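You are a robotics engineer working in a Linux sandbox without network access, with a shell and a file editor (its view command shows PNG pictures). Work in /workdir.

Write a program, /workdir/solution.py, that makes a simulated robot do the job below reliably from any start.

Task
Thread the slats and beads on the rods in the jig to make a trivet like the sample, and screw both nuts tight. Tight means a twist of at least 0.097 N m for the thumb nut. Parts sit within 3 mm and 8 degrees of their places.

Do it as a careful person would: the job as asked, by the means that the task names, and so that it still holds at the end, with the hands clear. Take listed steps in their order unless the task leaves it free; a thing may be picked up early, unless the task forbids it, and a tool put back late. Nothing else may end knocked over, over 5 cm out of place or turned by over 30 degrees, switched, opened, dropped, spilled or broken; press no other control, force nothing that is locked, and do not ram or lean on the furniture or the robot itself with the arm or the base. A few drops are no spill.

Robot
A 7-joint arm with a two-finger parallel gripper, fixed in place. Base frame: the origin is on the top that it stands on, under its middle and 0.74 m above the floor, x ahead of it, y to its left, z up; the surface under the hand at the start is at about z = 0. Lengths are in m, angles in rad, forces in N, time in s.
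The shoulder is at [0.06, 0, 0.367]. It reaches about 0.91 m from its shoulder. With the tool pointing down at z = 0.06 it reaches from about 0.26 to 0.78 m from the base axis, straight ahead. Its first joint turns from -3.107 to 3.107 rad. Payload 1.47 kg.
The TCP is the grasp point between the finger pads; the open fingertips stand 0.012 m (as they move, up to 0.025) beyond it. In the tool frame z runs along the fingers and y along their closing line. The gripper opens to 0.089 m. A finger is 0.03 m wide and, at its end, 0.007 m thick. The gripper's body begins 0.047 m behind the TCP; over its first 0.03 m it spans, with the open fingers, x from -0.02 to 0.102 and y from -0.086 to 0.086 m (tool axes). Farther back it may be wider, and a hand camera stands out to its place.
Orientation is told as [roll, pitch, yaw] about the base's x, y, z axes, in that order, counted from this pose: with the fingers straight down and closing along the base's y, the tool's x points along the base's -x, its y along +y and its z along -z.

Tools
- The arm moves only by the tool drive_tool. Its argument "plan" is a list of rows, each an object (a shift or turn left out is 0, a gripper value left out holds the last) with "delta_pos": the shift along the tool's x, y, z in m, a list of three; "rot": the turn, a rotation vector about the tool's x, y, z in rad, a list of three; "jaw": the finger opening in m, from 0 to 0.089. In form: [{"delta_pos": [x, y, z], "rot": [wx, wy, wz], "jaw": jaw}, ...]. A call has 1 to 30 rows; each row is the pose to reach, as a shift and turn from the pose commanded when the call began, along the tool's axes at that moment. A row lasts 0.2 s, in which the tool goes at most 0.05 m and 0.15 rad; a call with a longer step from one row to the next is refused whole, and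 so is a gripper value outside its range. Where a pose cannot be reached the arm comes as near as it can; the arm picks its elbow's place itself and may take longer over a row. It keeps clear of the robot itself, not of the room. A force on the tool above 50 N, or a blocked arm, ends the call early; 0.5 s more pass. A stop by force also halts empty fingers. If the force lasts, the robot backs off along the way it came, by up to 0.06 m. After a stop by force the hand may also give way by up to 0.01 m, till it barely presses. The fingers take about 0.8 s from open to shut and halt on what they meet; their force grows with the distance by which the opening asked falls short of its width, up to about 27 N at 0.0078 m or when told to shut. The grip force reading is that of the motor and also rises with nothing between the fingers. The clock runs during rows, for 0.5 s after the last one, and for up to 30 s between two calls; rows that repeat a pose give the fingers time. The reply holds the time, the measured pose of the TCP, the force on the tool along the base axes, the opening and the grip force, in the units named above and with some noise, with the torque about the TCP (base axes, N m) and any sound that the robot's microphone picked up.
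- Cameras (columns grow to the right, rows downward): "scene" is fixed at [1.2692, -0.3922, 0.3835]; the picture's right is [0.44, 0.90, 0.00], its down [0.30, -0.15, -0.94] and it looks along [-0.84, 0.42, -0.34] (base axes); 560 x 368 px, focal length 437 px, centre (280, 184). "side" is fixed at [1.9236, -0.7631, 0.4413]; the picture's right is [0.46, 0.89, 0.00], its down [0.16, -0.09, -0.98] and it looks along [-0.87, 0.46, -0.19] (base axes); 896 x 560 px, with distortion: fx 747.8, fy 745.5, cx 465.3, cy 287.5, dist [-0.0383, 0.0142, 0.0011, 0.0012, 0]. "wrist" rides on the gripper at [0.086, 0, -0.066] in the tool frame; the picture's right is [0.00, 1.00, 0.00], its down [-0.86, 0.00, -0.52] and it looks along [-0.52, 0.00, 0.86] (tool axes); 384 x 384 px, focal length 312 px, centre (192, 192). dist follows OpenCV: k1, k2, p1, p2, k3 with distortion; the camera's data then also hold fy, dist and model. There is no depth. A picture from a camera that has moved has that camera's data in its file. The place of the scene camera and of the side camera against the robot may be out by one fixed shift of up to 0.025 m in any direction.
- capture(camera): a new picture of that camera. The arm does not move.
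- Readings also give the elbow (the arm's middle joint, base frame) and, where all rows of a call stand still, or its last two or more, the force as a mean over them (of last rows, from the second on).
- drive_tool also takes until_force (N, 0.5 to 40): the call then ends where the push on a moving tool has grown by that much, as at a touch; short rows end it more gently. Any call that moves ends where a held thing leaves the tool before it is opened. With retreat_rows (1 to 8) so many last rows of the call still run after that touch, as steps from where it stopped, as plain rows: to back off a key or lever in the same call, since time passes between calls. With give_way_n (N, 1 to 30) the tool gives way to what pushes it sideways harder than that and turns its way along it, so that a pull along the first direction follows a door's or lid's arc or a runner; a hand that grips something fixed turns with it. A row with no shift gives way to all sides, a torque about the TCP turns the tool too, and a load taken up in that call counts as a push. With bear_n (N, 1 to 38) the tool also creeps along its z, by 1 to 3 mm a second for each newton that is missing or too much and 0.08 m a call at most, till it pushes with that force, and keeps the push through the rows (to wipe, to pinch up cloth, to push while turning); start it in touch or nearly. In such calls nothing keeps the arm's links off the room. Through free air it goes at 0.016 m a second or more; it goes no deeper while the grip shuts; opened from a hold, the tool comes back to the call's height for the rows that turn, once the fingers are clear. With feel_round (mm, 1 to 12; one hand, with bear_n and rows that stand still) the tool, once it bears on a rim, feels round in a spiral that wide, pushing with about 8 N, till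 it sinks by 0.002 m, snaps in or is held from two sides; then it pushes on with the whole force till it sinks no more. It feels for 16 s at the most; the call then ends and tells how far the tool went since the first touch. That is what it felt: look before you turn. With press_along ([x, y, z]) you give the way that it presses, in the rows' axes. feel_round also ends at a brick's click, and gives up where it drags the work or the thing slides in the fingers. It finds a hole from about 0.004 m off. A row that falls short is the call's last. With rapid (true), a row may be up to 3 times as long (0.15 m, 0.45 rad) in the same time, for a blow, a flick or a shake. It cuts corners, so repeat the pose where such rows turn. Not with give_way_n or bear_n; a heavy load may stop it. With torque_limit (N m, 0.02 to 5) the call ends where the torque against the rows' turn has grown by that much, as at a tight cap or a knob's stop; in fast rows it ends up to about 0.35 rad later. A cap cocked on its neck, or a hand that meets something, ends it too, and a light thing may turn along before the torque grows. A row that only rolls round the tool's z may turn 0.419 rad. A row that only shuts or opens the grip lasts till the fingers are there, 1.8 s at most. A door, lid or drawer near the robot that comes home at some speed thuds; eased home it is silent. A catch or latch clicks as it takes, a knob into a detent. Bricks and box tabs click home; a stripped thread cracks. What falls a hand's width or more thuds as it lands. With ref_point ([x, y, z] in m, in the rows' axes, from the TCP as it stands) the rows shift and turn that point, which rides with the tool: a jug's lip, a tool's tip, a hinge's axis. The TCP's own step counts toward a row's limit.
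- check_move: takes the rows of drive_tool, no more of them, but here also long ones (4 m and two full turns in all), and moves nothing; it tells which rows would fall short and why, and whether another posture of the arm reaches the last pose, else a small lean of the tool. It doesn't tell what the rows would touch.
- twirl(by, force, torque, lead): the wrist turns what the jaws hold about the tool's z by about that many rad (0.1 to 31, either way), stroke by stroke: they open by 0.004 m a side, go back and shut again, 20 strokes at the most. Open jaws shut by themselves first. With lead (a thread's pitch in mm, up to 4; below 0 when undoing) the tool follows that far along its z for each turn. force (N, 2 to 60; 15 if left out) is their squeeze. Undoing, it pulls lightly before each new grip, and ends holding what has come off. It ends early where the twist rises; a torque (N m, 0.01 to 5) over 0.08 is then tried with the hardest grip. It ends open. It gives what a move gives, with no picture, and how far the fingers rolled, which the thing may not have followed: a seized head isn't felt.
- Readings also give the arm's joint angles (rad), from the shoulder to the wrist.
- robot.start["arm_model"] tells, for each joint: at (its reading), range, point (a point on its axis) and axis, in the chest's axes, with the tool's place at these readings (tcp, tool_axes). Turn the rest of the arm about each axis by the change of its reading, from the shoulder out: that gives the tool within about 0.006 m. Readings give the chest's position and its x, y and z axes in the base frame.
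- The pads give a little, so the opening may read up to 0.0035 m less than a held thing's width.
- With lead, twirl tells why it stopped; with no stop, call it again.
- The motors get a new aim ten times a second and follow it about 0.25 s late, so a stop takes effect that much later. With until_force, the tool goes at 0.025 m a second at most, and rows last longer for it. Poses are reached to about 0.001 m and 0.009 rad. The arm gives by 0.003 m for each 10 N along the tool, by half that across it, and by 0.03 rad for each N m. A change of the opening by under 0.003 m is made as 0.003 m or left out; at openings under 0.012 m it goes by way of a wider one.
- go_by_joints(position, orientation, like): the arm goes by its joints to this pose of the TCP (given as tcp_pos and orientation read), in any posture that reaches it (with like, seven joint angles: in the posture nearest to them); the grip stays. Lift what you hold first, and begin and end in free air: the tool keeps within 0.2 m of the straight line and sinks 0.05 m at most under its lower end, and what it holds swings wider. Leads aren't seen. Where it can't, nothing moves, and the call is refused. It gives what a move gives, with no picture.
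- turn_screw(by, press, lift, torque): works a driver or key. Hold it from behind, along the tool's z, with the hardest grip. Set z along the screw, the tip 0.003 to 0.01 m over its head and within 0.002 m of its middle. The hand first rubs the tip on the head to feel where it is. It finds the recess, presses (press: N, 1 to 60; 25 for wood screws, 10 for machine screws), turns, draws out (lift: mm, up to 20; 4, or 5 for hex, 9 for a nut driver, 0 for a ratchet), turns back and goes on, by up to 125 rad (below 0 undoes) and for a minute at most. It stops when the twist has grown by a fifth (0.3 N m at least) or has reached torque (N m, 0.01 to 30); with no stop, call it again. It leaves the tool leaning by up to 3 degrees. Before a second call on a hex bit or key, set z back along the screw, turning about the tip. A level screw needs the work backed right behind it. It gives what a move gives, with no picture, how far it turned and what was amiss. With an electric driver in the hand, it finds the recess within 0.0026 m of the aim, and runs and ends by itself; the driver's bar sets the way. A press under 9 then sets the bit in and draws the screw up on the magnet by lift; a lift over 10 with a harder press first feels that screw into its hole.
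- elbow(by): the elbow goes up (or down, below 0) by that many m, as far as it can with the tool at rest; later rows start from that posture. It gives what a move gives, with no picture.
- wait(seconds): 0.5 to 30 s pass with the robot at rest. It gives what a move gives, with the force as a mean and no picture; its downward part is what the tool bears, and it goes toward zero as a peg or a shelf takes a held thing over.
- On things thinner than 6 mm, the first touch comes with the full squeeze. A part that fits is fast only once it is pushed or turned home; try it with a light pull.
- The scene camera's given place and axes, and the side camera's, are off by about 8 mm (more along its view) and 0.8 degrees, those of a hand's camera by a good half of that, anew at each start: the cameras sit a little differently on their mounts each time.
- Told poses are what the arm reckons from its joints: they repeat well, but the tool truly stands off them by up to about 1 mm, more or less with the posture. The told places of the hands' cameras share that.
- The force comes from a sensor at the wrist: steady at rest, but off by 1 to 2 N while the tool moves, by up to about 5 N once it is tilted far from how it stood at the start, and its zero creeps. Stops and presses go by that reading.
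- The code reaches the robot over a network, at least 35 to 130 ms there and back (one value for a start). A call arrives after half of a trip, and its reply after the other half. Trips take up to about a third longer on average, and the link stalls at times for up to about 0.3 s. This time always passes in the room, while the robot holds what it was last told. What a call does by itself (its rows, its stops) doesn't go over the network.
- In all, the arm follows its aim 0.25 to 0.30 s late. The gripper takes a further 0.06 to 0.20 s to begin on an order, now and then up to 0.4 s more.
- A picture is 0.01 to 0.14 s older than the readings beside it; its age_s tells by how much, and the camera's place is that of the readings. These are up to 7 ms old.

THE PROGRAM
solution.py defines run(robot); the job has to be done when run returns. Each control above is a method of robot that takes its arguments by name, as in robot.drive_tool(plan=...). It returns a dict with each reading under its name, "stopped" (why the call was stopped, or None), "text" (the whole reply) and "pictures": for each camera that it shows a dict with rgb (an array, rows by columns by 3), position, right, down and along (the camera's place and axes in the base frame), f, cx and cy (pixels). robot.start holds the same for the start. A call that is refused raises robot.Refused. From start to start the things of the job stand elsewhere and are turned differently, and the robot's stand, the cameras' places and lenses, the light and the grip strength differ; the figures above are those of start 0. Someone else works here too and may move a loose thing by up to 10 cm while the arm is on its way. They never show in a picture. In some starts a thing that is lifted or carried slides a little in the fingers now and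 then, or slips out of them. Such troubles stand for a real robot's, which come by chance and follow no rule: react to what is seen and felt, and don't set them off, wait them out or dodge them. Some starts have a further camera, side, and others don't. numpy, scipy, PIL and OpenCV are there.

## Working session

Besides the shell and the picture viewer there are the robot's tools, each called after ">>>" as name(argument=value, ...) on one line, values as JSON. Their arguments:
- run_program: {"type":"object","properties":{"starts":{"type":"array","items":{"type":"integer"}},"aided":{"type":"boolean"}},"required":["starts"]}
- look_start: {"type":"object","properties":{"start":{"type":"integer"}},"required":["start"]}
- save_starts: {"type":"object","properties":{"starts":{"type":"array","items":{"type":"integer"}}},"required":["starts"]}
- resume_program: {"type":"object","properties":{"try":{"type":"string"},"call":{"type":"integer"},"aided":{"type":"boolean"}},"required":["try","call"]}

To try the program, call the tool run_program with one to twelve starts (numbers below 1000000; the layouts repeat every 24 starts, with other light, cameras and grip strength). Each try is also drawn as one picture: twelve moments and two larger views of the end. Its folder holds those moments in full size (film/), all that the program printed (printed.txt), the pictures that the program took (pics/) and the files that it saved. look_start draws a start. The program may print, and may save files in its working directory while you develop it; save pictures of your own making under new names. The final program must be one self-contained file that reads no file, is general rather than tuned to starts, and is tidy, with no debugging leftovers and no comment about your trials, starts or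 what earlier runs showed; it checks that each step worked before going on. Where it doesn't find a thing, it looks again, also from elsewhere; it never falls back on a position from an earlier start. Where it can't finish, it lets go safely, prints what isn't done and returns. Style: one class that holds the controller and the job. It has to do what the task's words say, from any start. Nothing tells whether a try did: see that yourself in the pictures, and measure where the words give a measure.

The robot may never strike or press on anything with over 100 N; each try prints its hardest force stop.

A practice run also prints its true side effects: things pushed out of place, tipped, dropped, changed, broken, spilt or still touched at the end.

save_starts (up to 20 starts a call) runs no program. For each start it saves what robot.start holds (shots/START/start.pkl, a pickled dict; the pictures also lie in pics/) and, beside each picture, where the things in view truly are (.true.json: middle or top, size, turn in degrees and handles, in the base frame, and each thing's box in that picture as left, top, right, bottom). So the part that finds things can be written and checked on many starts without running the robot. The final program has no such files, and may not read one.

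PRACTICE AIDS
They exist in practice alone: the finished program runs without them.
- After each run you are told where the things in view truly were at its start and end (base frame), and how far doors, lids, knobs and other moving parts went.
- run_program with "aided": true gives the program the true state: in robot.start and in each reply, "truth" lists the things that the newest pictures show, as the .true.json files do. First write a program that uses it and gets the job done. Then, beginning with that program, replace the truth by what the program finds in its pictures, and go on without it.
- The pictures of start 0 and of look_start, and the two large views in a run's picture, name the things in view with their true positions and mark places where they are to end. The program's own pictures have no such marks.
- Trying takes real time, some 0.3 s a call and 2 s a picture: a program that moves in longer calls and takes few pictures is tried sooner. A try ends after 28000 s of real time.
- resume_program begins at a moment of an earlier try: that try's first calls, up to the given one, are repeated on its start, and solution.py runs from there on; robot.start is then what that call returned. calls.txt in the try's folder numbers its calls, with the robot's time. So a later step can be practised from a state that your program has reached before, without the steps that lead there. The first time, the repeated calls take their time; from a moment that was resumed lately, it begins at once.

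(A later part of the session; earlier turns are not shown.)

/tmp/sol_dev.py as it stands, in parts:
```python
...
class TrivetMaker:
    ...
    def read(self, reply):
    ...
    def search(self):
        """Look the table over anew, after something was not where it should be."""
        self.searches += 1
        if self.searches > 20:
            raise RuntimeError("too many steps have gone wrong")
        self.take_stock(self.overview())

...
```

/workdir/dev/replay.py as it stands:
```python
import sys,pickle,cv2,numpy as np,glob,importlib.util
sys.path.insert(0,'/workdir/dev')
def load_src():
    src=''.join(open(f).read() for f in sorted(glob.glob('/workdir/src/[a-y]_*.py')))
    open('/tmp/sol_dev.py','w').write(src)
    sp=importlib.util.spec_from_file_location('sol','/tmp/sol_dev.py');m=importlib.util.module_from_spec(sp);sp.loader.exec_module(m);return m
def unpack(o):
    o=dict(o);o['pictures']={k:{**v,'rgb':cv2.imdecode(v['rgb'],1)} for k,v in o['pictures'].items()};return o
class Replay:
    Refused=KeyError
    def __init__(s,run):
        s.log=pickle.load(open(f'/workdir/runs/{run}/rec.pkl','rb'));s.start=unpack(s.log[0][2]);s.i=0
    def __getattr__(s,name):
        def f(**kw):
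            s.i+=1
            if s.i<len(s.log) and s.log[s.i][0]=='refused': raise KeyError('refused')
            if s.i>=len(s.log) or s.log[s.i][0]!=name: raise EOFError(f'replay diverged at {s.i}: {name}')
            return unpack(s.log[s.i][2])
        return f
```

View /workdir/runs/042_start334/film.png

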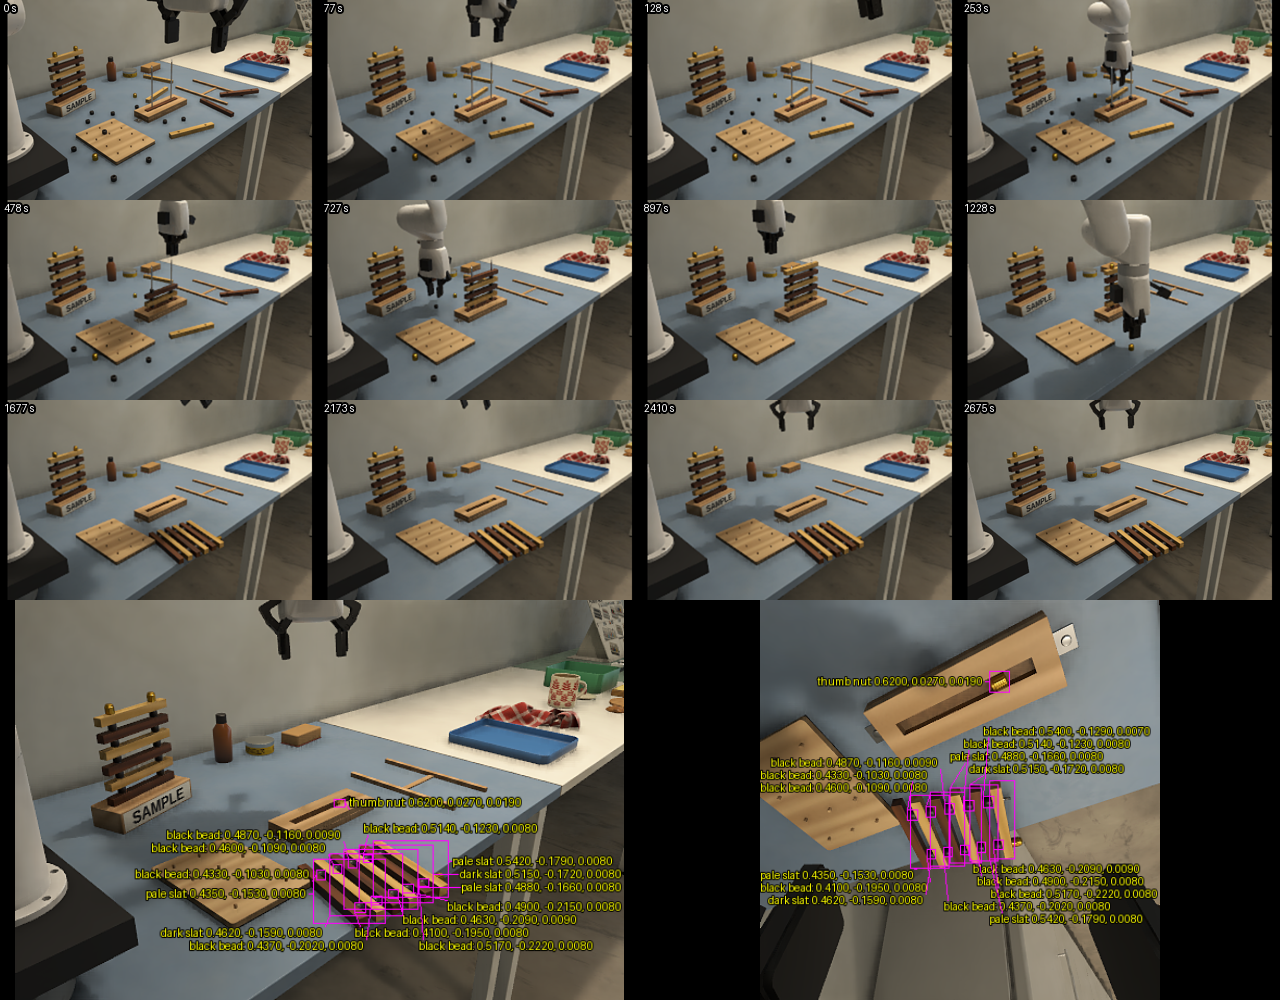

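```bash
cd /workdir; cat dev/calls.py; head -c 1500 runs/042_start334/calls.txt; echo; cat runs/042_start334/printed.txt; ls runs/042_start334
```

```text
import sys
from replay import *
R=Replay(sys.argv[1])
for i in range(int(sys.argv[2]),int(sys.argv[3])+1):
    n,k,o=R.log[i]
    if 'tcp_pos' in o: print(i,n[:5],len(k.get('plan',[])),[r['jaw'] for r in k.get('plan',[]) if 'jaw' in r][:1],(np.array(o['tcp_pos'])*1000).round(1),np.round(o['orientation'],2),'gap',o['finger_gap'],'g',o['grip_force'],'F',o['ft_force'],o['ft_torque'],'t',o['clock'],str(o['stopped'])[:30])
    else: print(i,n)
1 1.4 s drive_tool
2 2.7 s drive_tool
3 6.0 s go_by_joints
4 7.9 s drive_tool
5 8.0 s capture
6 10.0 s drive_tool
7 11.6 s go_by_joints
8 13.8 s drive_tool
9 13.9 s capture
10 15.8 s drive_tool
11 17.1 s go_by_joints
12 18.8 s drive_tool
13 18.9 s capture
14 20.3 s go_by_joints
15 20.4 s capture
16 21.9 s go_by_joints
17 21.9 s capture
18 23.6 s go_by_joints
19 23.7 s capture
20 25.7 s go_by_joints
21 25.8 s capture
22 26.9 s go_by_joints
23 27.0 s capture
24 28.1 s go_by_joints
25 28.2 s capture
26 29.9 s go_by_joints
27 30.0 s capture
28 31.5 s go_by_joints
29 31.6 s capture
30 33.3 s go_by_joints
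31 34.6 s drive_tool
32 34.7 s capture
33 36.0 s drive_tool
34 40.5 s go_by_joints
35 41.7 s drive_tool
36 41.8 s capture
37 43.1 s drive_tool
38 45.9 s go_by_joints
39 47.1 s drive_tool
40 47.2 s capture
41 48.5 s drive_tool
42 49.7 s go_by_joints
43 51.0 s drive_tool
44 51.1 s capture
45 52.3 s drive_tool
46 54.3 s go_by_joints
47 56.3 s drive_tool
48 56.4 s capture
49 57.7 s drive_tool
50 59.1 s go_by_joints
51 60.3 s drive_tool
52 60.4 s capture
53 65.7 s drive_tool
54 68.1 s go_by_joints
55 68.2 s capture
56 76.6 s go_by_joints
57 78.7 s drive_tool
58 80.9 s drive_tool
59 82.2 s drive_tool
60 82.3 s capture
61 83.5 s drive_tool
62 83.7 s capture
63 85.0 s drive_tool
64 86.6 s drive_tool
65 88.3 s drive_tool
66 89.7 s drive_tool
67 92.8 s drive_tool
68 92.9 s capture
69 94.4 s drive_tool
70 95.4 s drive_tool
71 97.2 s drive_tool
72 100.7 s drive_tool
73 102.2 s drive_tool
74 1
A bead part could not be taken from where it was seen.
A nut is tight, with a twist of 0.160 N m.
A nut part has slipped out of the fingers.
A nut did not get on its rod.
A nut part could not be taken from where it was seen.
A nut did not get on its rod.
Not finished: no nut part could be picked up. Still to be fitted: 1 x nut.
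calls.txt
film
film.png
pics
printed.txt
solution.py
```

```bash
cd /workdir && cat dev/mont.py; cat > dev/strip.py <<'EOF'
import sys,glob,json,cv2,numpy as np
run,t0,t1=sys.argv[1],float(sys.argv[2]),float(sys.argv[3]); size=int(sys.argv[4]) if len(sys.argv)>4 else 160; maxz=float(sys.argv[5]) if len(sys.argv)>5 else 9
calls={int(l.split()[0]):float(l.split()[1]) for l in open(f'/workdir/runs/{run}/calls.txt')}
ims=[]
for f in sorted(glob.glob(f'/workdir/runs/{run}/pics/*_wrist.png'),key=lambda f:int(f.split('/')[-1].split('_')[0]))[1:]:
    n=int(f.split('/')[-1].split('_')[0]); t=calls.get(n,0); j=json.load(open(f[:-3]+'json'))
    if t0<=t<=t1 and j['position'][2]<maxz:
        im=cv2.resize(cv2.imread(f),(size,size),interpolation=cv2.INTER_AREA); cv2.putText(im,'%d %ds'%(n,t),(2,12),0,0.42,(0,255,255),1); ims.append(im)
cols=1280//size
while len(ims)%cols: ims.append(np.zeros_like(ims[0]))
cv2.imwrite('/workdir/view/dbg.png',np.vstack([np.hstack(ims[i:i+cols]) for i in range(0,len(ims),cols)])); print(len(ims))
EOF
python3 dev/strip.py 042_start334 1100 1680 160 0.36
```

```text
import cv2,numpy as np,sys
def mont(ims,cols):
    h=max(i.shape[0] for i in ims);w=max(i.shape[1] for i in ims)
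    rows=(len(ims)+cols-1)//cols
    o=np.zeros((rows*h,cols*w,3),np.uint8)
    for k,i in enumerate(ims):
        o[k//cols*h:k//cols*h+i.shape[0],k%cols*w:k%cols*w+i.shape[1]]=i
    return o
32
```

View /workdir/view/dbg.png

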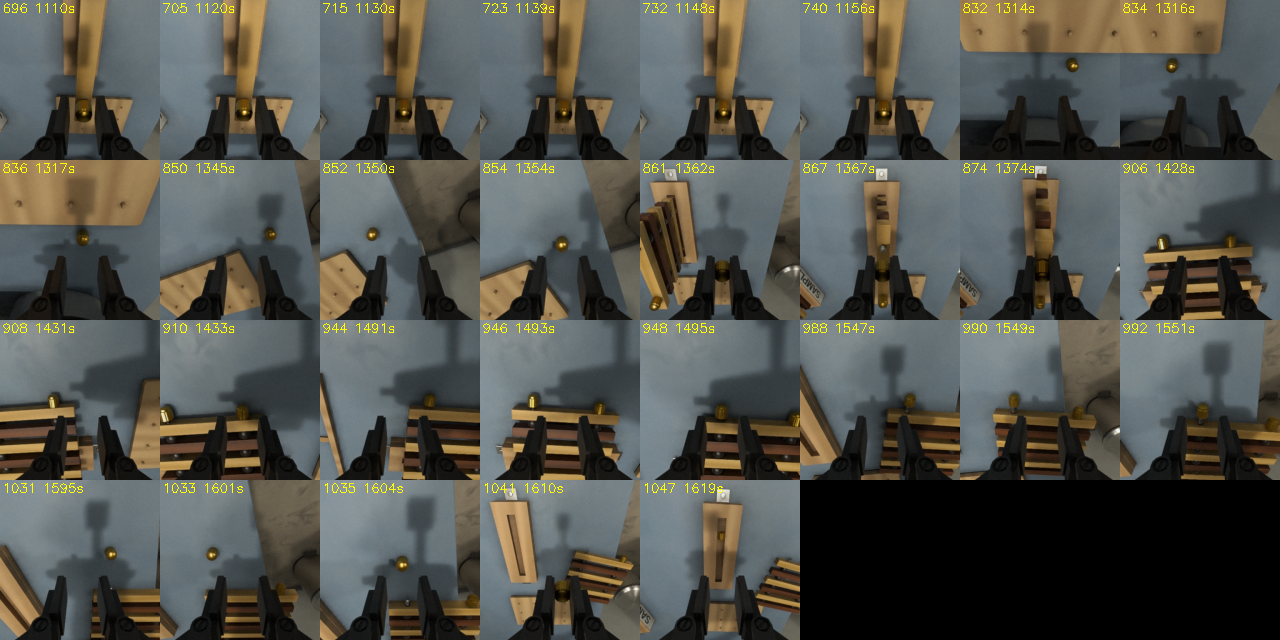

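```bash
cd /workdir && sed -n 855,885p runs/042_start334/calls.txt | tr '\n' ';'; python3 dev/strip.py 042_start334 1360 1400 320; cp view/dbg.png view/a.png; python3 dev/strip.py 042_start335 900 1500 160 0.36; cp view/dbg.png view/b.png
```

```text
855 1354.2 s capture;856 1356.0 s drive_tool;857 1358.0 s go_by_joints;858 1360.5 s drive_tool;859 1360.5 s capture;860 1362.0 s go_by_joints;861 1362.1 s capture;862 1363.5 s go_by_joints;863 1363.7 s capture;864 1365.1 s go_by_joints;865 1365.2 s capture;866 1367.3 s go_by_joints;867 1367.4 s capture;868 1368.6 s go_by_joints;869 1368.7 s capture;870 1370.6 s go_by_joints;871 1370.7 s capture;872 1373.2 s go_by_joints;873 1373.2 s capture;874 1374.8 s go_by_joints;875 1374.9 s capture;876 1379.5 s go_by_joints;877 1381.4 s drive_tool;878 1383.6 s drive_tool;879 1384.9 s drive_tool;880 1385.0 s capture;881 1386.2 s drive_tool;882 1386.3 s capture;883 1387.6 s drive_tool;884 1387.7 s capture;885 1389.3 s drive_tool;8
56
```

View /workdir/view/a.png

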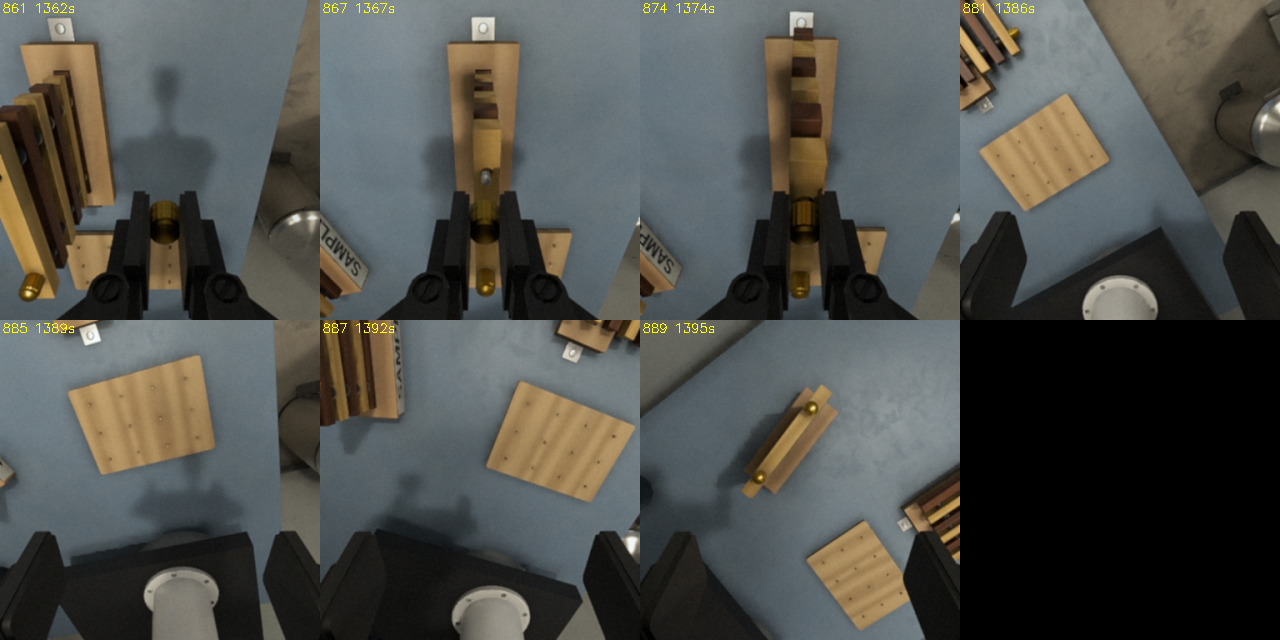

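View /workdir/view/b.png

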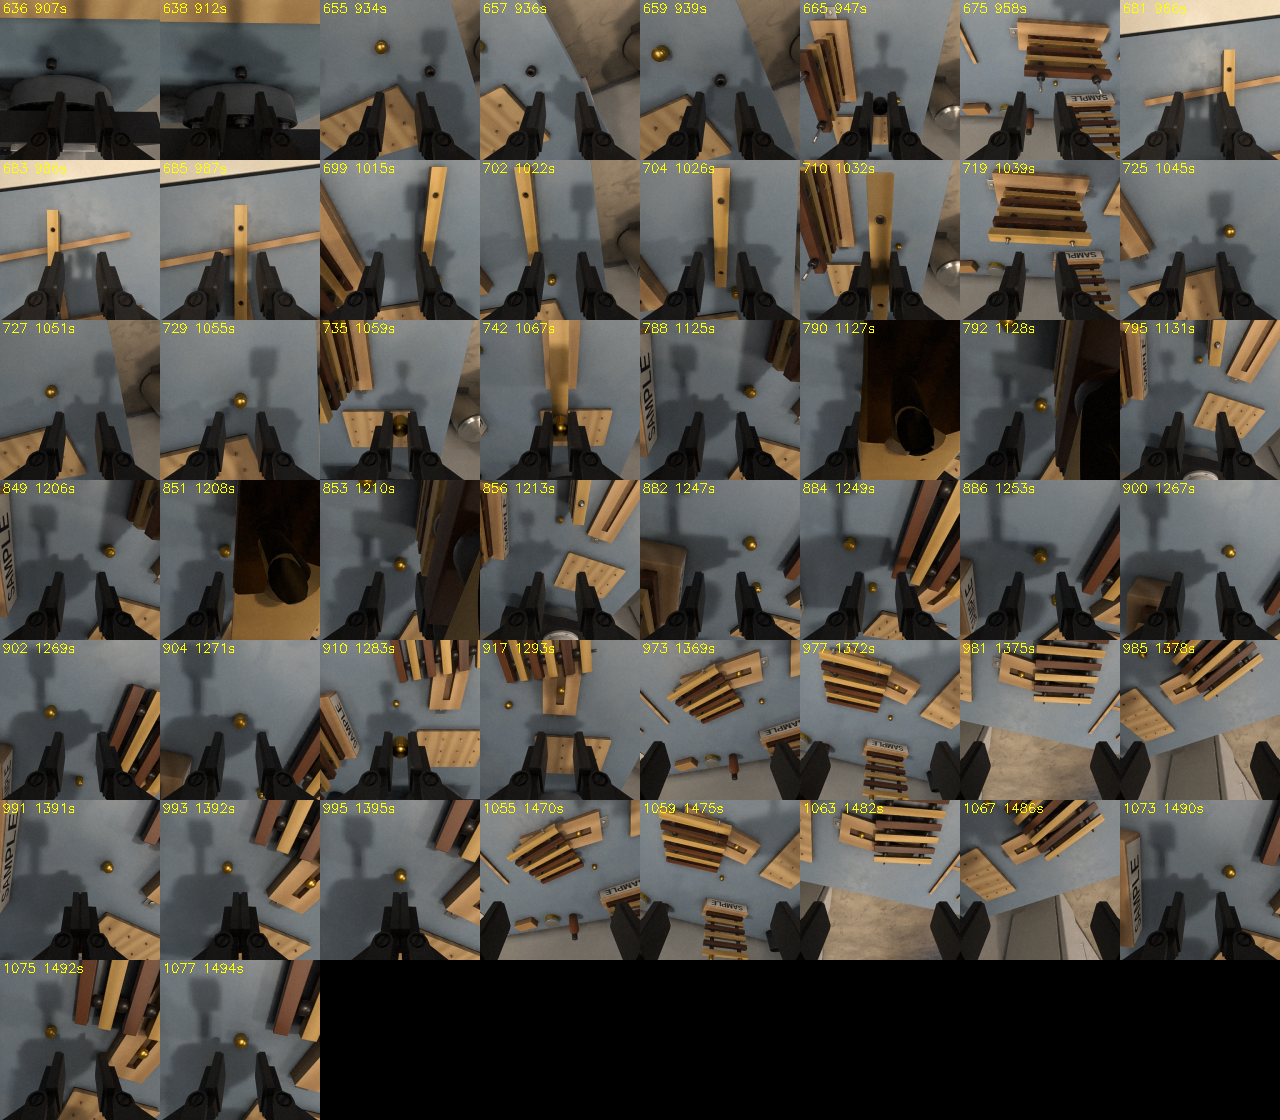

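```bash
cd /workdir && cat > dev/align.py <<'EOF'
import sys,glob,json,numpy as np
run,a,b=sys.argv[1],int(sys.argv[2]),int(sys.argv[3])
calls=[l.split() for l in open(f'/workdir/runs/{run}/calls.txt')]
ns=sorted(int(f.split('/')[-1].split('_')[0]) for f in glob.glob(f'/workdir/runs/{run}/pics/*_wrist.png'))[1:]
caps=[i for i,c in enumerate(calls) if c[3]=='capture']; print(len(caps),len(ns))
pic=dict(zip(caps,ns)); i0=[i for i in caps if pic[i]==a][0]; i1=[i for i in caps if pic[i]==b][0]
for i in range(i0,i1+1):
    s=''
    if i in pic:
        j=json.load(open(f'/workdir/runs/{run}/pics/%03d_wrist.json'%pic[i])); s='pic %d cam %s'%(pic[i],(np.array(j['position'])*1000).round(1))
    print(' '.join(calls[i]),'dt %.1f'%(float(calls[i][1])-float(calls[i-1][1])),s)
EOF
python3 dev/align.py 042_start334 861 881; python3 dev/align.py 042_start335 735 788 | head -24; ls runs/042_start335/pics | grep png | sed -n '/^735/,/^760/p' | head
```

```text
530 530
799 1237.8 s capture dt 0.1 pic 861 cam [715.5 -70.8 289.1]
800 1239.3 s drive_tool dt 1.5 
801 1240.3 s drive_tool dt 1.0 
802 1242.2 s drive_tool dt 1.9 
803 1259.8 s drive_tool dt 17.6 
804 1260.9 s drive_tool dt 1.1 
805 1261.0 s capture dt 0.1 pic 867 cam [715.9  30.1 292.6]
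806 1262.0 s drive_tool dt 1.0 
807 1263.0 s drive_tool dt 1.0 
808 1264.1 s drive_tool dt 1.1 
809 1266.2 s drive_tool dt 2.1 
810 1283.5 s drive_tool dt 17.3 
811 1284.7 s drive_tool dt 1.2 
812 1284.8 s capture dt 0.1 pic 874 cam [714.1  31.9 289.7]
813 1289.2 s drive_tool dt 4.4 
814 1291.5 s drive_tool dt 2.3 
815 1293.8 s go_by_joints dt 2.3 
816 1296.8 s drive_tool dt 3.0 
817 1298.7 s drive_tool dt 1.9 
818 1298.8 s capture dt 0.1 pic 881 cam [ 362.4 -187.2  469.7]
570 570
679 964.5 s capture dt 0.1 pic 735 cam [568.7 -71.9 288.3]
680 965.9 s drive_tool dt 1.4 
681 966.9 s drive_tool dt 1.0 
682 968.8 s drive_tool dt 1.9 
683 986.0 s drive_tool dt 17.2 
684 987.0 s drive_tool dt 1.0 
685 987.1 s capture dt 0.1 pic 742 cam [569.6  29.  291.1]
686 991.2 s drive_tool dt 4.1 
687 992.8 s drive_tool dt 1.6 
688 993.9 s go_by_joints dt 1.1 
689 995.6 s drive_tool dt 1.7 
690 998.2 s drive_tool dt 2.6 
691 999.8 s drive_tool dt 1.6 
692 1000.7 s go_by_joints dt 0.9 
693 1002.8 s drive_tool dt 2.1 
694 1005.5 s drive_tool dt 2.7 
695 1007.4 s drive_tool dt 1.9 
696 1008.4 s go_by_joints dt 1.0 
697 1010.6 s drive_tool dt 2.2 
698 1014.6 s drive_tool dt 4.0 
699 1015.8 s drive_tool dt 1.2 
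700 1018.8 s drive_tool dt 3.0 
701 1021.0 s drive_tool dt 2.2 
735_wrist.png
742_wrist.png
762_wrist.png
766_wrist.png
768_wrist.png
770_wrist.png
772_wrist.png
775_wrist.png
777_wrist.png
779_wrist.png
```

```bash
cd /workdir && grep -l feel_for_hole runs/*/notes.txt | while read f; do echo $f; grep -B3 -A4 "feel_for_hole" $f | cut -c1-200; done | head -70; cat > dev/t_nd.py <<'EOF'
import pickle,glob,re,numpy as np
for f in sorted(glob.glob('/workdir/runs/03[2-5]*/notes.txt')+glob.glob('/workdir/runs/026*/notes.txt')):
    L=open(f).read().split('\n'); log=None; out=[]
    for i,l in enumerate(L):
        if 'start_on_rods' in l and '0.0035' in l:
            log=log or pickle.load(open(f.replace('notes.txt','rec.pkl'),'rb'))
            n=int(re.search(r'#(\d+)',l).group(1)); o=log[n][2]; b=log[n-1][2]
            h=[x for x in L[i+1:i+4] if 'nut_height' in x]
            out.append('z %.1f F %.1f (%.1f) %s h %s'%(o['tcp_pos'][2]*1000,o['ft_force'][2],b['ft_force'][2],'STOP' if o['stopped'] else '',h[0].split('->')[1].strip()[:6] if h else None))
    if out: print(f.split('/')[-2],' | '.join(out))
EOF
python3 dev/t_nd.py
```

```text
runs/017_start9/notes.txt
  #683 check_held() -> True nut[-1.3  0.  22.6] y41 t0 m0.93 h0.00 v5 
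    #689 drive stopped at [532.9 -22.  204. ] aim [533.21 -21.46 201.7 ] F [-0.5  0.5 -0.6] stopped in row 5: the force on the tool changed by as much as was asked; the commanded pos
    #690 TEXT the tool went since the first touch: [-0.0033, 0.0002, -0.0005]
  #690 feel_for_hole() -> True [529.6 -21.7 200.1] chest axes: [[1.0, 0.0, 0.0001], [0.0, 1.0, 0.0], [-0.0001, 0.0, 1.0]] 
 #690 start_on_rods([531.9 -22.3   0. ], 0.0035) -> True  
 #693 nut_height([531.9 -22.3   0. ], 0.1786) -> 0.1782  
 #702 nut_height([531.9 -22.3   0. ], 0.1782) -> 0.1772  
 #712 nut_height([531.9 -22.3   0. ], 0.1772) -> 0.1766  
runs/018_start11/notes.txt
  #764 check_held() -> True nut[-1.6  0.  19.6] y-89 t0 m0.71 h0.00 v3 
    #767 drive stopped at [479.4 -71.8 202.2] aim [478.97 -71.59 198.7 ] F [-0.6 -0.6 -0.3] stopped in row 5: the force on the tool changed by as much as was asked; the commanded pos
    #768 TEXT the tool went since the first touch: [-0.0017, 0.0002, -0.0055]
  #768 feel_for_hole() -> True [477.6 -71.6 196.7] chest axes: [[1.0, 0.0, 0.0], [0.0, 1.0, 0.0], [0.0, 0.0, 1.0]] 
 #768 start_on_rods([477.4 -71.6   0. ], 0.0035) -> True  
 #771 nut_height([477.4 -71.6   0. ], 0.1786) -> 0.1786  
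 #779 nut_height([477.4 -71.6   0. ], 0.1786) -> 0.1779  
 #786 nut_height([477.4 -71.6   0. ], 0.1779) -> 0.1774  
--
  #939 check_held() -> True nut[-1.4  0.  19.2] y-177 t0 m0.81 h0.00 v0 
    #942 drive stopped at [575.4 -71.5 201.8] aim [574.89 -71.23 198.3 ] F [-0.9 -0.8 -0.4] stopped in row 5: the force on the tool changed by as much as was asked; the commanded pos
    #943 TEXT the tool went since the first touch: [-0.0006, 0.0007, -0.0049]
  #943 feel_for_hole() -> True [575.  -70.9 196.7] chest axes: [[1.0, 0.0, 0.0001], [0.0, 1.0, 0.0], [-0.0001, 0.0, 1.0]] 
 #943 start_on_rods([573.5 -71.2   0. ], 0.0035) -> True  
 #946 nut_height([573.5 -71.2   0. ], 0.1786) -> 0.1774  
 #953 nut_height([573.5 -71.2   0. ], 0.1774) -> 0.1774  
 #961 nut_height([573.5 -71.2   0. ], 0.1774) -> 0.1768  
runs/018_start4/notes.txt
  #656 check_held() -> True nut[-0.6  0.  20.2] y-101 t0 m0.95 h0.00 v3 
    #659 drive stopped at [483.5 -72.1 201.9] aim [483.03 -71.9  199.3 ] F [-0.8 -0.2 -0.5] stopped in row 5: the force on the tool changed by as much as was asked; the commanded pos
    #660 TEXT the tool went since the first touch: [-0.002, 0.0004, -0.0053]
  #660 feel_for_hole() -> True [481.5 -71.8 196.8] chest axes: [[1.0, 0.0, 0.0001], [0.0, 1.0, 0.0], [-0.0001, 0.0, 1.0]] 
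 #660 start_on_rods([482.4 -71.9   0. ], 0.0035) -> True  
 #663 nut_height([482.4 -71.9   0. ], 0.1786) -> 0.1784  
 #671 nut_height([482.4 -71.9   0. ], 0.1784) -> 0.1773  
 #679 nut_height([482.4 -71.9   0. ], 0.1773) -> 0.1773  
runs/019_start42/notes.txt
  #816 check_held() -> True nut[-0.3  0.  19.8] y13 t0 m0.63 h0.00 v2 
    #819 drive stopped at [578.  -72.  201.6] aim [577.7  -72.14 198.9 ] F [ 0.3 -0.1  0.5] stopped in row 5: the force on the tool changed by as much as was asked; the commanded pos
    #820 TEXT the tool went since the first touch: [-0.0005, -0.0004, -0.0044]
  #820 feel_for_hole() -> True [577.7 -72.4 197.2] chest axes: [[1.0, 0.0, 0.0001], [0.0, 1.0, 0.0], [-0.0001, 0.0, 1.0]] 
 #820 start_on_rods([577.4 -72.1   0. ], 0.0035) -> True  
 #823 nut_height([577.4 -72.1   0. ], 0.1786) -> 0.1771  
 #830 nut_height([577.4 -72.1   0. ], 0.1771) -> 0.1766  
 #838 nut_height([577.4 -72.1   0. ], 0.1766) -> 0.1761  
runs/019_start43/notes.txt
  #790 check_held() -> True nut[-0.5  0.  19.6] y-132 t0 m0.94 h0.00 v3 
    #796 drive stopped at [459.8 429.3 201. ] aim [459.71 428.97 198.21] F [-1.2 -0.4  0. ] stopped in row 5: the force on the tool changed by as much as was asked; the commanded pos
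    #797 TEXT the tool went since the first touch: [0.0, 0.0011, -0.0005]
  #797 feel_for_hole() -> True [459.8 430.6 196.9] chest axes: [[1.0, 0.0, 0.0001], [0.0, 1.0, 0.0001], [-0.0001, -0.0001, 1.0]] 
 #797 start_on_rods([459.4 428.7   0. ], 0.0035) -> True  
 #800 nut_height([459.4 428.7   0. ], 0.1786) -> 0.1773  
 #807 nut_height([459.4 428.7   0. ], 0.1773) -> 0.1767  
 #815 nut_height([459.4 428.7   0. ], 0.1767) -> 0.1765  
runs/021_start26/notes.txt
  #965 check_held() -> True nut[-0.5  0.  22.2] y73 t0 m0.92 h0.00 v3 
    #968 drive stopped at [628.7 -72.9 204.5] aim [628.05 -72.68 201.3 ] F [-0.6  0.1  1.2] stopped in row 5: the force on the tool changed by as much as was asked; the commanded pos
    #969 TEXT the tool went since the first touch: [-0.0003, -0.0006, -0.0049]
  #969 feel_for_hole() -> True [628.4 -73.5 199.5] chest axes: [[1.0, 0.0, 0.0001], [0.0, 1.0, 0.0], [-0.0001, 0.0, 1.0]] 
 #969 start_on_rods([627.5 -72.7   0. ], 0.0035) -> True  
 #972 nut_height([627.5 -72.7   0. ], 0.1786) -> 0.1788  
 #980 nut_height([627.5 -72.7   0. ], 0.1788) -> 0.1777  
 #987 nut_height([627.5 -72.7   0. ], 0.1777) -> 0.1772  
runs/021_start36/notes.txt
  #941 check_held() -> True nut[-0.6  0.  19.8] y170 t0 m0.94 h0.00 v4 
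    #944 drive stopped at [ 501.  -317.6  201.1] aim [ 500.33 -317.38  198.9 ] F [0.2 0.5 0.8] stopped in row 5: the force on the tool changed by as much as was asked; the commanded pos
    #945 TEXT the tool went since the first touch: [0.0012, 0.0005, -0.0007]
  #945 feel_for_hole() -> True [ 501.8 -317.3  196.5] chest axes: [[1.0, 0.0, 0.0001], [0.0, 1.0, -0.0001], [-0.0001, 0.0001, 1.0]] 
 #945 start_on_rods([ 499.9 -317.     0. ], 0.0035) -> True  
 #948 nut_height([ 499.9 -317.     0. ], 0.1786) -> 0.1769  
```

```bash
cd /workdir && cat > solution.py <<'EOF'
import numpy as np
def run(robot):
    def show(tag, r):
        print(tag, (np.array(r['tcp_pos'])*1000).round(1), 'F', r['ft_force'], 'mean', r.get('mean force'), 'T', r['ft_torque'], 'gap', r['finger_gap'], str(r.get('stopped'))[:40], [l for l in r['text'].split('\n') if 'since' in l or 'sound' in l])
        return r
    def move(dz, n, **k):
        return robot.drive_tool(plan=[{'delta_pos': [0, 0, dz * (i + 1) / n]} for i in range(n)] + ([] if k else [{'delta_pos': [0, 0, dz]}]), **k)
    show('start', robot.start)
    for _ in range(3): show('wait', robot.wait(seconds=0.5))
    show('down', move(0.0095, 5, until_force=4))
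    show('wait', robot.wait(seconds=0.5))
    show('feel', robot.drive_tool(plan=[{}] * 2, bear_n=4, feel_round=2))
    show('wait', robot.wait(seconds=0.5)); robot.capture(camera='wrist')
    for k in range(4):
        show('up2', move(-0.002, 1)); show('wait', robot.wait(seconds=0.5))
    show('wait', robot.wait(seconds=0.5)); robot.capture(camera='wrist')
    show('back', move(0.008, 4, until_force=4)); show('wait', robot.wait(seconds=0.5)); robot.capture(camera='wrist')
EOF
```

```text
(no output)
```

>>> resume_program(try="042_start335", call=681)

```text
start 335: the program ran to its end; ended at 1004 s after 21 calls; force stops 0; side effects: tv nut1 is still touched; picture: runs/043_start335/film.png
truly, at the start (base frame, m): black bead middle [0.515, -0.157, 0.006], turned 100.0 degrees; black bead middle [0.282, -0.178, 0.006], turned -89.0 degrees; pale slat middle [0.795, -0.109, 0.015], turned -54.0 degrees; black bead middle [0.53, -0.091, 0.006], turned -161.0 degrees; black bead middle [0.573, 0.13, 0.006], turned -78.0 degrees; dark slat middle [0.677, -0.082, 0.008], turned 65.0 degrees; black bead middle [0.242, 0.205, 0.006], turned 87.0 degrees; black bead middle [0.188, 0.133, 0.006], turned 1.0 degrees; pale slat middle [0.868, 0.007, 0.017], turned 173.0 degrees; black bead middle [0.478, 0.183, 0.006], turned -139.0 degrees; black bead middle [0.407, 0.216, 0.006], turned -59.0 degrees; dark slat middle [0.585, 0.271, 0.008], turned 162.0 degrees; black bead middle [0.518, 0.124, 0.006], turned -165.0 degrees; black bead middle [0.147, 0.001, 0.006], turned 21.0 degrees; pale slat middle [0.765, 0.149, 0.008], turned -159.0 degrees; thumb nut middle [0.515, 0.201, 0.009], turned 98.0 degrees
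truly, at the end (base frame, m): black bead middle [0.481, 0.028, 0.088], turned 95.0 degrees; black bead middle [0.481, 0.028, 0.115], turned -51.0 degrees; pale slat middle [0.53, 0.028, 0.102], turned 0.0 degrees; black bead middle [0.482, 0.028, 0.061], turned -174.0 degrees; black bead middle [0.577, 0.028, 0.033], turned -97.0 degrees; dark slat middle [0.529, 0.028, 0.074], turned 0.0 degrees; black bead middle [0.577, 0.028, 0.115], turned 67.0 degrees; black bead middle [0.481, 0.028, 0.143], turned -55.0 degrees; pale slat middle [0.529, 0.028, 0.157], turned 180.0 degrees; black bead middle [0.577, 0.028, 0.061], turned -164.0 degrees; black bead middle [0.577, 0.028, 0.088], turned -85.0 degrees; dark slat middle [0.53, 0.028, 0.129], turned 180.0 degrees; black bead middle [0.482, 0.028, 0.033], turned 173.0 degrees; black bead middle [0.577, 0.028, 0.143], turned 23.0 degrees; pale slat middle [0.53, 0.028, 0.047], turned 179.0 degrees; thumb nut middle [0.515, 0.201, 0.009], turned 98.0 degrees
start [480.8  28.5 207.9] F [-0.9, 0.2, -0.1] mean None T [-0.03, -0.15, 0.0] gap 0.0139 None []
wait [480.7  28.5 208.2] F [-1.0, 0.1, -0.2] mean [-0.87, 0.21, -0.15] T [-0.02, -0.15, 0.0] gap 0.0139 None []
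wait [480.7  28.5 208.1] F [-0.8, 0.1, -0.2] mean [-0.85, 0.19, -0.16] T [-0.02, -0.12, 0.0] gap 0.0139 None []
wait [480.7  28.5 208.1] F [-0.8, 0.2, 0.0] mean [-0.84, 0.21, -0.15] T [-0.03, -0.12, -0.01] gap 0.0139 None []
down [481.3  28.4 199. ] F [0.4, 0.3, 0.6] mean None T [-0.01, -0.1, -0.01] gap 0.0139 None []
wait [481.2  28.4 199. ] F [0.5, 0.2, 0.7] mean [0.5, 0.13, 0.6] T [0.0, -0.13, 0.0] gap 0.0139 None []
feel [480.   29.5 198.3] F [1.1, -0.6, 4.1] mean [0.07, 0.13, 3.81] T [-0.14, -0.17, 0.0] gap 0.0139 None ['the tool went since the first touch: [-0.001, 0.0012, -0.0009]']
wait [480.1  29.6 198.3] F [1.1, -0.8, 4.2] mean [1.05, -0.74, 4.04] T [-0.1, -0.17, -0.01] gap 0.0139 None []
up2 [479.1  30.  198.5] F [1.6, -0.8, 0.7] mean None T [-0.06, -0.13, -0.01] gap 0.0139 None []
wait [479.1  30.1 198.5] F [1.2, -0.7, 0.5] mean [1.28, -0.7, 0.73] T [-0.07, -0.11, -0.01] gap 0.0139 None []
up2 [478.4  30.  199.4] F [0.3, 0.0, 0.0] mean None T [-0.02, -0.16, 0.0] gap 0.0139 None []
wait [478.8  30.5 199.4] F [0.1, -0.2, -0.3] mean [0.1, -0.06, -0.26] T [0.01, -0.17, 0.0] gap 0.0139 None []
up2 [478.9  30.3 201.6] F [0.4, 0.1, -0.3] mean None T [-0.02, -0.13, -0.01] gap 0.0139 None []
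wait [478.9  30.3 201.7] F [0.6, 0.3, 0.1] mean [0.62, 0.32, -0.08] T [-0.06, -0.11, 0.0] gap 0.0139 None []
up2 [479.3  30.4 204.6] F [-0.9, 0.3, -0.1] mean None T [-0.05, -0.14, -0.01] gap 0.0139 None []
wait [479.2  30.3 204.5] F [-0.9, 0.2, -0.2] mean [-0.88, 0.15, 0.0] T [-0.04, -0.14, 0.0] gap 0.0139 None []
wait [479.2  30.3 204.5] F [-0.9, 0.1, -0.2] mean [-0.89, 0.16, -0.02] T [-0.01, -0.14, 0.0] gap 0.0139 None []
back [479.5  30.5 203.5] F [-1.1, 0.3, 0.5] mean None T [-0.05, -0.15, 0.0] gap 0.0139 stopped in row 2: the force on the tool  []
wait [479.5  30.5 203.5] F [-0.9, 0.3, 0.6] mean [-1.03, 0.29, 0.48] T [-0.05, -0.14, -0.01] gap 0.0139 None []
```

```bash
cd /workdir && cat > solution.py <<'EOF'
import numpy as np
def run(robot):
    def show(tag, r):
        print(tag, (np.array(r['tcp_pos'])*1000).round(1), 'F', r['ft_force'], 'mean', r.get('mean force'), 'T', r['ft_torque'], 'gap', r['finger_gap'], str(r.get('stopped'))[:40], [l for l in r['text'].split('\n') if 'since' in l or 'sound' in l])
        return r
    def move(dz, n, **k):
        return robot.drive_tool(plan=[{'delta_pos': [0, 0, dz * (i + 1) / n]} for i in range(n)] + ([] if k else [{'delta_pos': [0, 0, dz]}]), **k)
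    show('start', robot.start); robot.capture(camera='wrist')
    for k in range(5):
        move(-0.002, 1); show('up2', robot.wait(seconds=0.5))
    robot.capture(camera='wrist')
    show('back', move(0.008, 4, until_force=4)); show('wait', robot.wait(seconds=0.5)); robot.capture(camera='wrist')
EOF
```

```text
(no output)
```

>>> resume_program(try="042_start335", call=683)

```text
start 335: the program ran to its end; ended at 999 s after 15 calls; force stops 0; side effects: tv nut1 is still touched; picture: runs/044_start335/film.png
truly, at the start (base frame, m): black bead middle [0.515, -0.157, 0.006], turned 100.0 degrees; black bead middle [0.282, -0.178, 0.006], turned -89.0 degrees; pale slat middle [0.795, -0.109, 0.015], turned -54.0 degrees; black bead middle [0.53, -0.091, 0.006], turned -161.0 degrees; black bead middle [0.573, 0.13, 0.006], turned -78.0 degrees; dark slat middle [0.677, -0.082, 0.008], turned 65.0 degrees; black bead middle [0.242, 0.205, 0.006], turned 87.0 degrees; black bead middle [0.188, 0.133, 0.006], turned 1.0 degrees; pale slat middle [0.868, 0.007, 0.017], turned 173.0 degrees; black bead middle [0.478, 0.183, 0.006], turned -139.0 degrees; black bead middle [0.407, 0.216, 0.006], turned -59.0 degrees; dark slat middle [0.585, 0.271, 0.008], turned 162.0 degrees; black bead middle [0.518, 0.124, 0.006], turned -165.0 degrees; black bead middle [0.147, 0.001, 0.006], turned 21.0 degrees; pale slat middle [0.765, 0.149, 0.008], turned -159.0 degrees; thumb nut middle [0.515, 0.201, 0.009], turned 98.0 degrees
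truly, at the end (base frame, m): black bead middle [0.482, 0.029, 0.088], turned 96.0 degrees; black bead middle [0.482, 0.029, 0.115], turned -50.0 degrees; pale slat middle [0.531, 0.029, 0.102], turned 0.0 degrees; black bead middle [0.483, 0.029, 0.061], turned -174.0 degrees; black bead middle [0.578, 0.028, 0.033], turned -97.0 degrees; dark slat middle [0.531, 0.029, 0.074], turned 0.0 degrees; black bead middle [0.578, 0.029, 0.115], turned 68.0 degrees; black bead middle [0.482, 0.029, 0.143], turned -55.0 degrees; pale slat middle [0.53, 0.029, 0.157], turned 180.0 degrees; black bead middle [0.578, 0.029, 0.061], turned -164.0 degrees; black bead middle [0.579, 0.029, 0.088], turned -85.0 degrees; dark slat middle [0.531, 0.029, 0.129], turned 180.0 degrees; black bead middle [0.483, 0.028, 0.033], turned 173.0 degrees; black bead middle [0.578, 0.029, 0.143], turned 23.0 degrees; pale slat middle [0.531, 0.028, 0.047], turned 179.0 degrees; thumb nut middle [0.515, 0.201, 0.009], turned 98.0 degrees
start [481.9  29.3 198. ] F [-3.2, 0.3, 5.8] mean [-0.34, 0.13, 3.85] T [-0.03, -0.09, 0.01] gap 0.0139 None ['the tool went since the first touch: [0.0003, 0.001, -0.001]']
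up2 [481.8  30.2 198. ] F [-2.0, -0.2, 0.5] mean [-1.88, -0.16, 0.85] T [-0.09, -0.1, -0.02] gap 0.0139 None []
up2 [482.4  29.8 199.9] F [-0.2, 0.4, -2.5] mean [-0.15, 0.52, -2.58] T [-0.09, -0.07, 0.0] gap 0.0139 None []
up2 [482.5  29.8 202.1] F [-0.4, 0.4, -2.7] mean [-0.36, 0.33, -2.77] T [-0.08, -0.11, 0.0] gap 0.0139 None []
up2 [482.4  29.7 203.8] F [-0.7, -0.2, -0.3] mean [-0.78, -0.08, -0.32] T [0.03, -0.11, 0.0] gap 0.0139 None []
up2 [482.3  29.6 205.7] F [-1.0, -0.2, -0.3] mean [-0.9, -0.24, -0.37] T [0.03, -0.14, 0.0] gap 0.0139 None []
back [482.5  29.4 198.1] F [-1.8, 0.0, 0.0] mean None T [-0.03, -0.16, 0.0] gap 0.0139 None []
wait [482.6  29.4 198. ] F [-1.7, -0.1, -0.2] mean [-1.79, -0.1, -0.1] T [-0.02, -0.15, 0.0] gap 0.0139 None []
```

>>> resume_program(try="042_start334", call=810)

```text
start 334: the program ran to its end; ended at 1297 s after 15 calls; force stops 0; side effects: tv nut0 is still touched; picture: runs/045_start334/film.png
truly, at the start (base frame, m): black bead middle [0.528, 0.102, 0.006], turned -161.0 degrees; black bead middle [0.331, 0.023, 0.018], turned 119.0 degrees; pale slat middle [0.661, 0.128, 0.008], turned 14.0 degrees; black bead middle [0.344, 0.133, 0.006], turned -76.0 degrees; black bead middle [0.573, -0.078, 0.006], turned -45.0 degrees; dark slat middle [0.885, -0.106, 0.016], turned 137.0 degrees; black bead middle [0.389, 0.178, 0.006], turned -41.0 degrees; black bead middle [0.517, -0.046, 0.006], turned 36.0 degrees; pale slat middle [0.532, -0.144, 0.008], turned 160.0 degrees; black bead middle [0.338, -0.155, 0.006], turned 75.0 degrees; black bead middle [0.231, 0.025, 0.006], turned 145.0 degrees; dark slat middle [0.724, -0.104, 0.008], turned 79.0 degrees; black bead middle [0.232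, -0.147, 0.006], turned -35.0 degrees; black bead middle [0.436, 0.122, 0.006], turned 17.0 degrees; pale slat middle [0.795, 0.255, 0.008], turned 103.0 degrees; thumb nut middle [0.249, -0.048, 0.009], turned 23.0 degrees
truly, at the end (base frame, m): black bead middle [0.627, 0.027, 0.061], turned 165.0 degrees; black bead middle [0.531, 0.028, 0.088], turned 106.0 degrees; pale slat middle [0.579, 0.028, 0.047], turned 0.0 degrees; black bead middle [0.532, 0.028, 0.116], turned -129.0 degrees; black bead middle [0.628, 0.028, 0.034], turned 0.0 degrees; dark slat middle [0.58, 0.028, 0.13], turned 180.0 degrees; black bead middle [0.627, 0.028, 0.089], turned -63.0 degrees; black bead middle [0.532, 0.028, 0.033], turned 31.0 degrees; pale slat middle [0.579, 0.028, 0.102], turned 180.0 degrees; black bead middle [0.627, 0.028, 0.116], turned 112.0 degrees; black bead middle [0.532, 0.028, 0.143], turned 137.0 degrees; dark slat middle [0.58, 0.028, 0.075], turned 0.0 degrees; black bead middle [0.627, 0.028, 0.144], turned 8.0 degrees; black bead middle [0.532, 0.028, 0.061], turned -15.0 degrees; pale slat middle [0.579, 0.028, 0.157], turned 0.0 degrees; thumb nut middle [0.627, 0.028, 0.178], turned 24.0 degrees
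start [628.7  29.  197.2] F [3.4, -0.2, 3.7] mean [2.85, -0.55, 4.27] T [0.04, 0.04, -0.02] gap 0.0139 None ['the tool went since the first touch: [0.0007, 0.0, -0.0012]']
up2 [628.4  28.8 197.4] F [3.4, 0.0, 2.5] mean [3.38, 0.03, 2.49] T [0.07, -0.03, -0.01] gap 0.0139 None []
up2 [627.7  29.2 198.1] F [0.4, 0.0, -1.4] mean [0.8, 0.02, -0.98] T [0.01, 0.01, -0.01] gap 0.0139 None []
up2 [628.2  29.1 201.3] F [1.1, 0.2, 1.1] mean [0.65, -0.06, 0.34] T [-0.03, 0.06, 0.0] gap 0.0139 None []
up2 [627.7  28.9 202.5] F [0.5, 0.0, 0.2] mean [0.48, -0.02, 0.25] T [-0.01, 0.08, 0.0] gap 0.0139 None []
up2 [627.6  29.  204.6] F [0.4, -0.1, 0.1] mean [0.48, -0.08, 0.15] T [0.0, 0.07, -0.01] gap 0.0139 None []
back [628.5  28.7 197.3] F [2.4, -0.1, 1.9] mean None T [0.03, 0.09, 0.0] gap 0.0139 None []
wait [628.5  28.7 197.3] F [2.5, -0.2, 2.4] mean [2.43, -0.18, 2.24] T [0.04, 0.06, 0.02] gap 0.0139 None []
```

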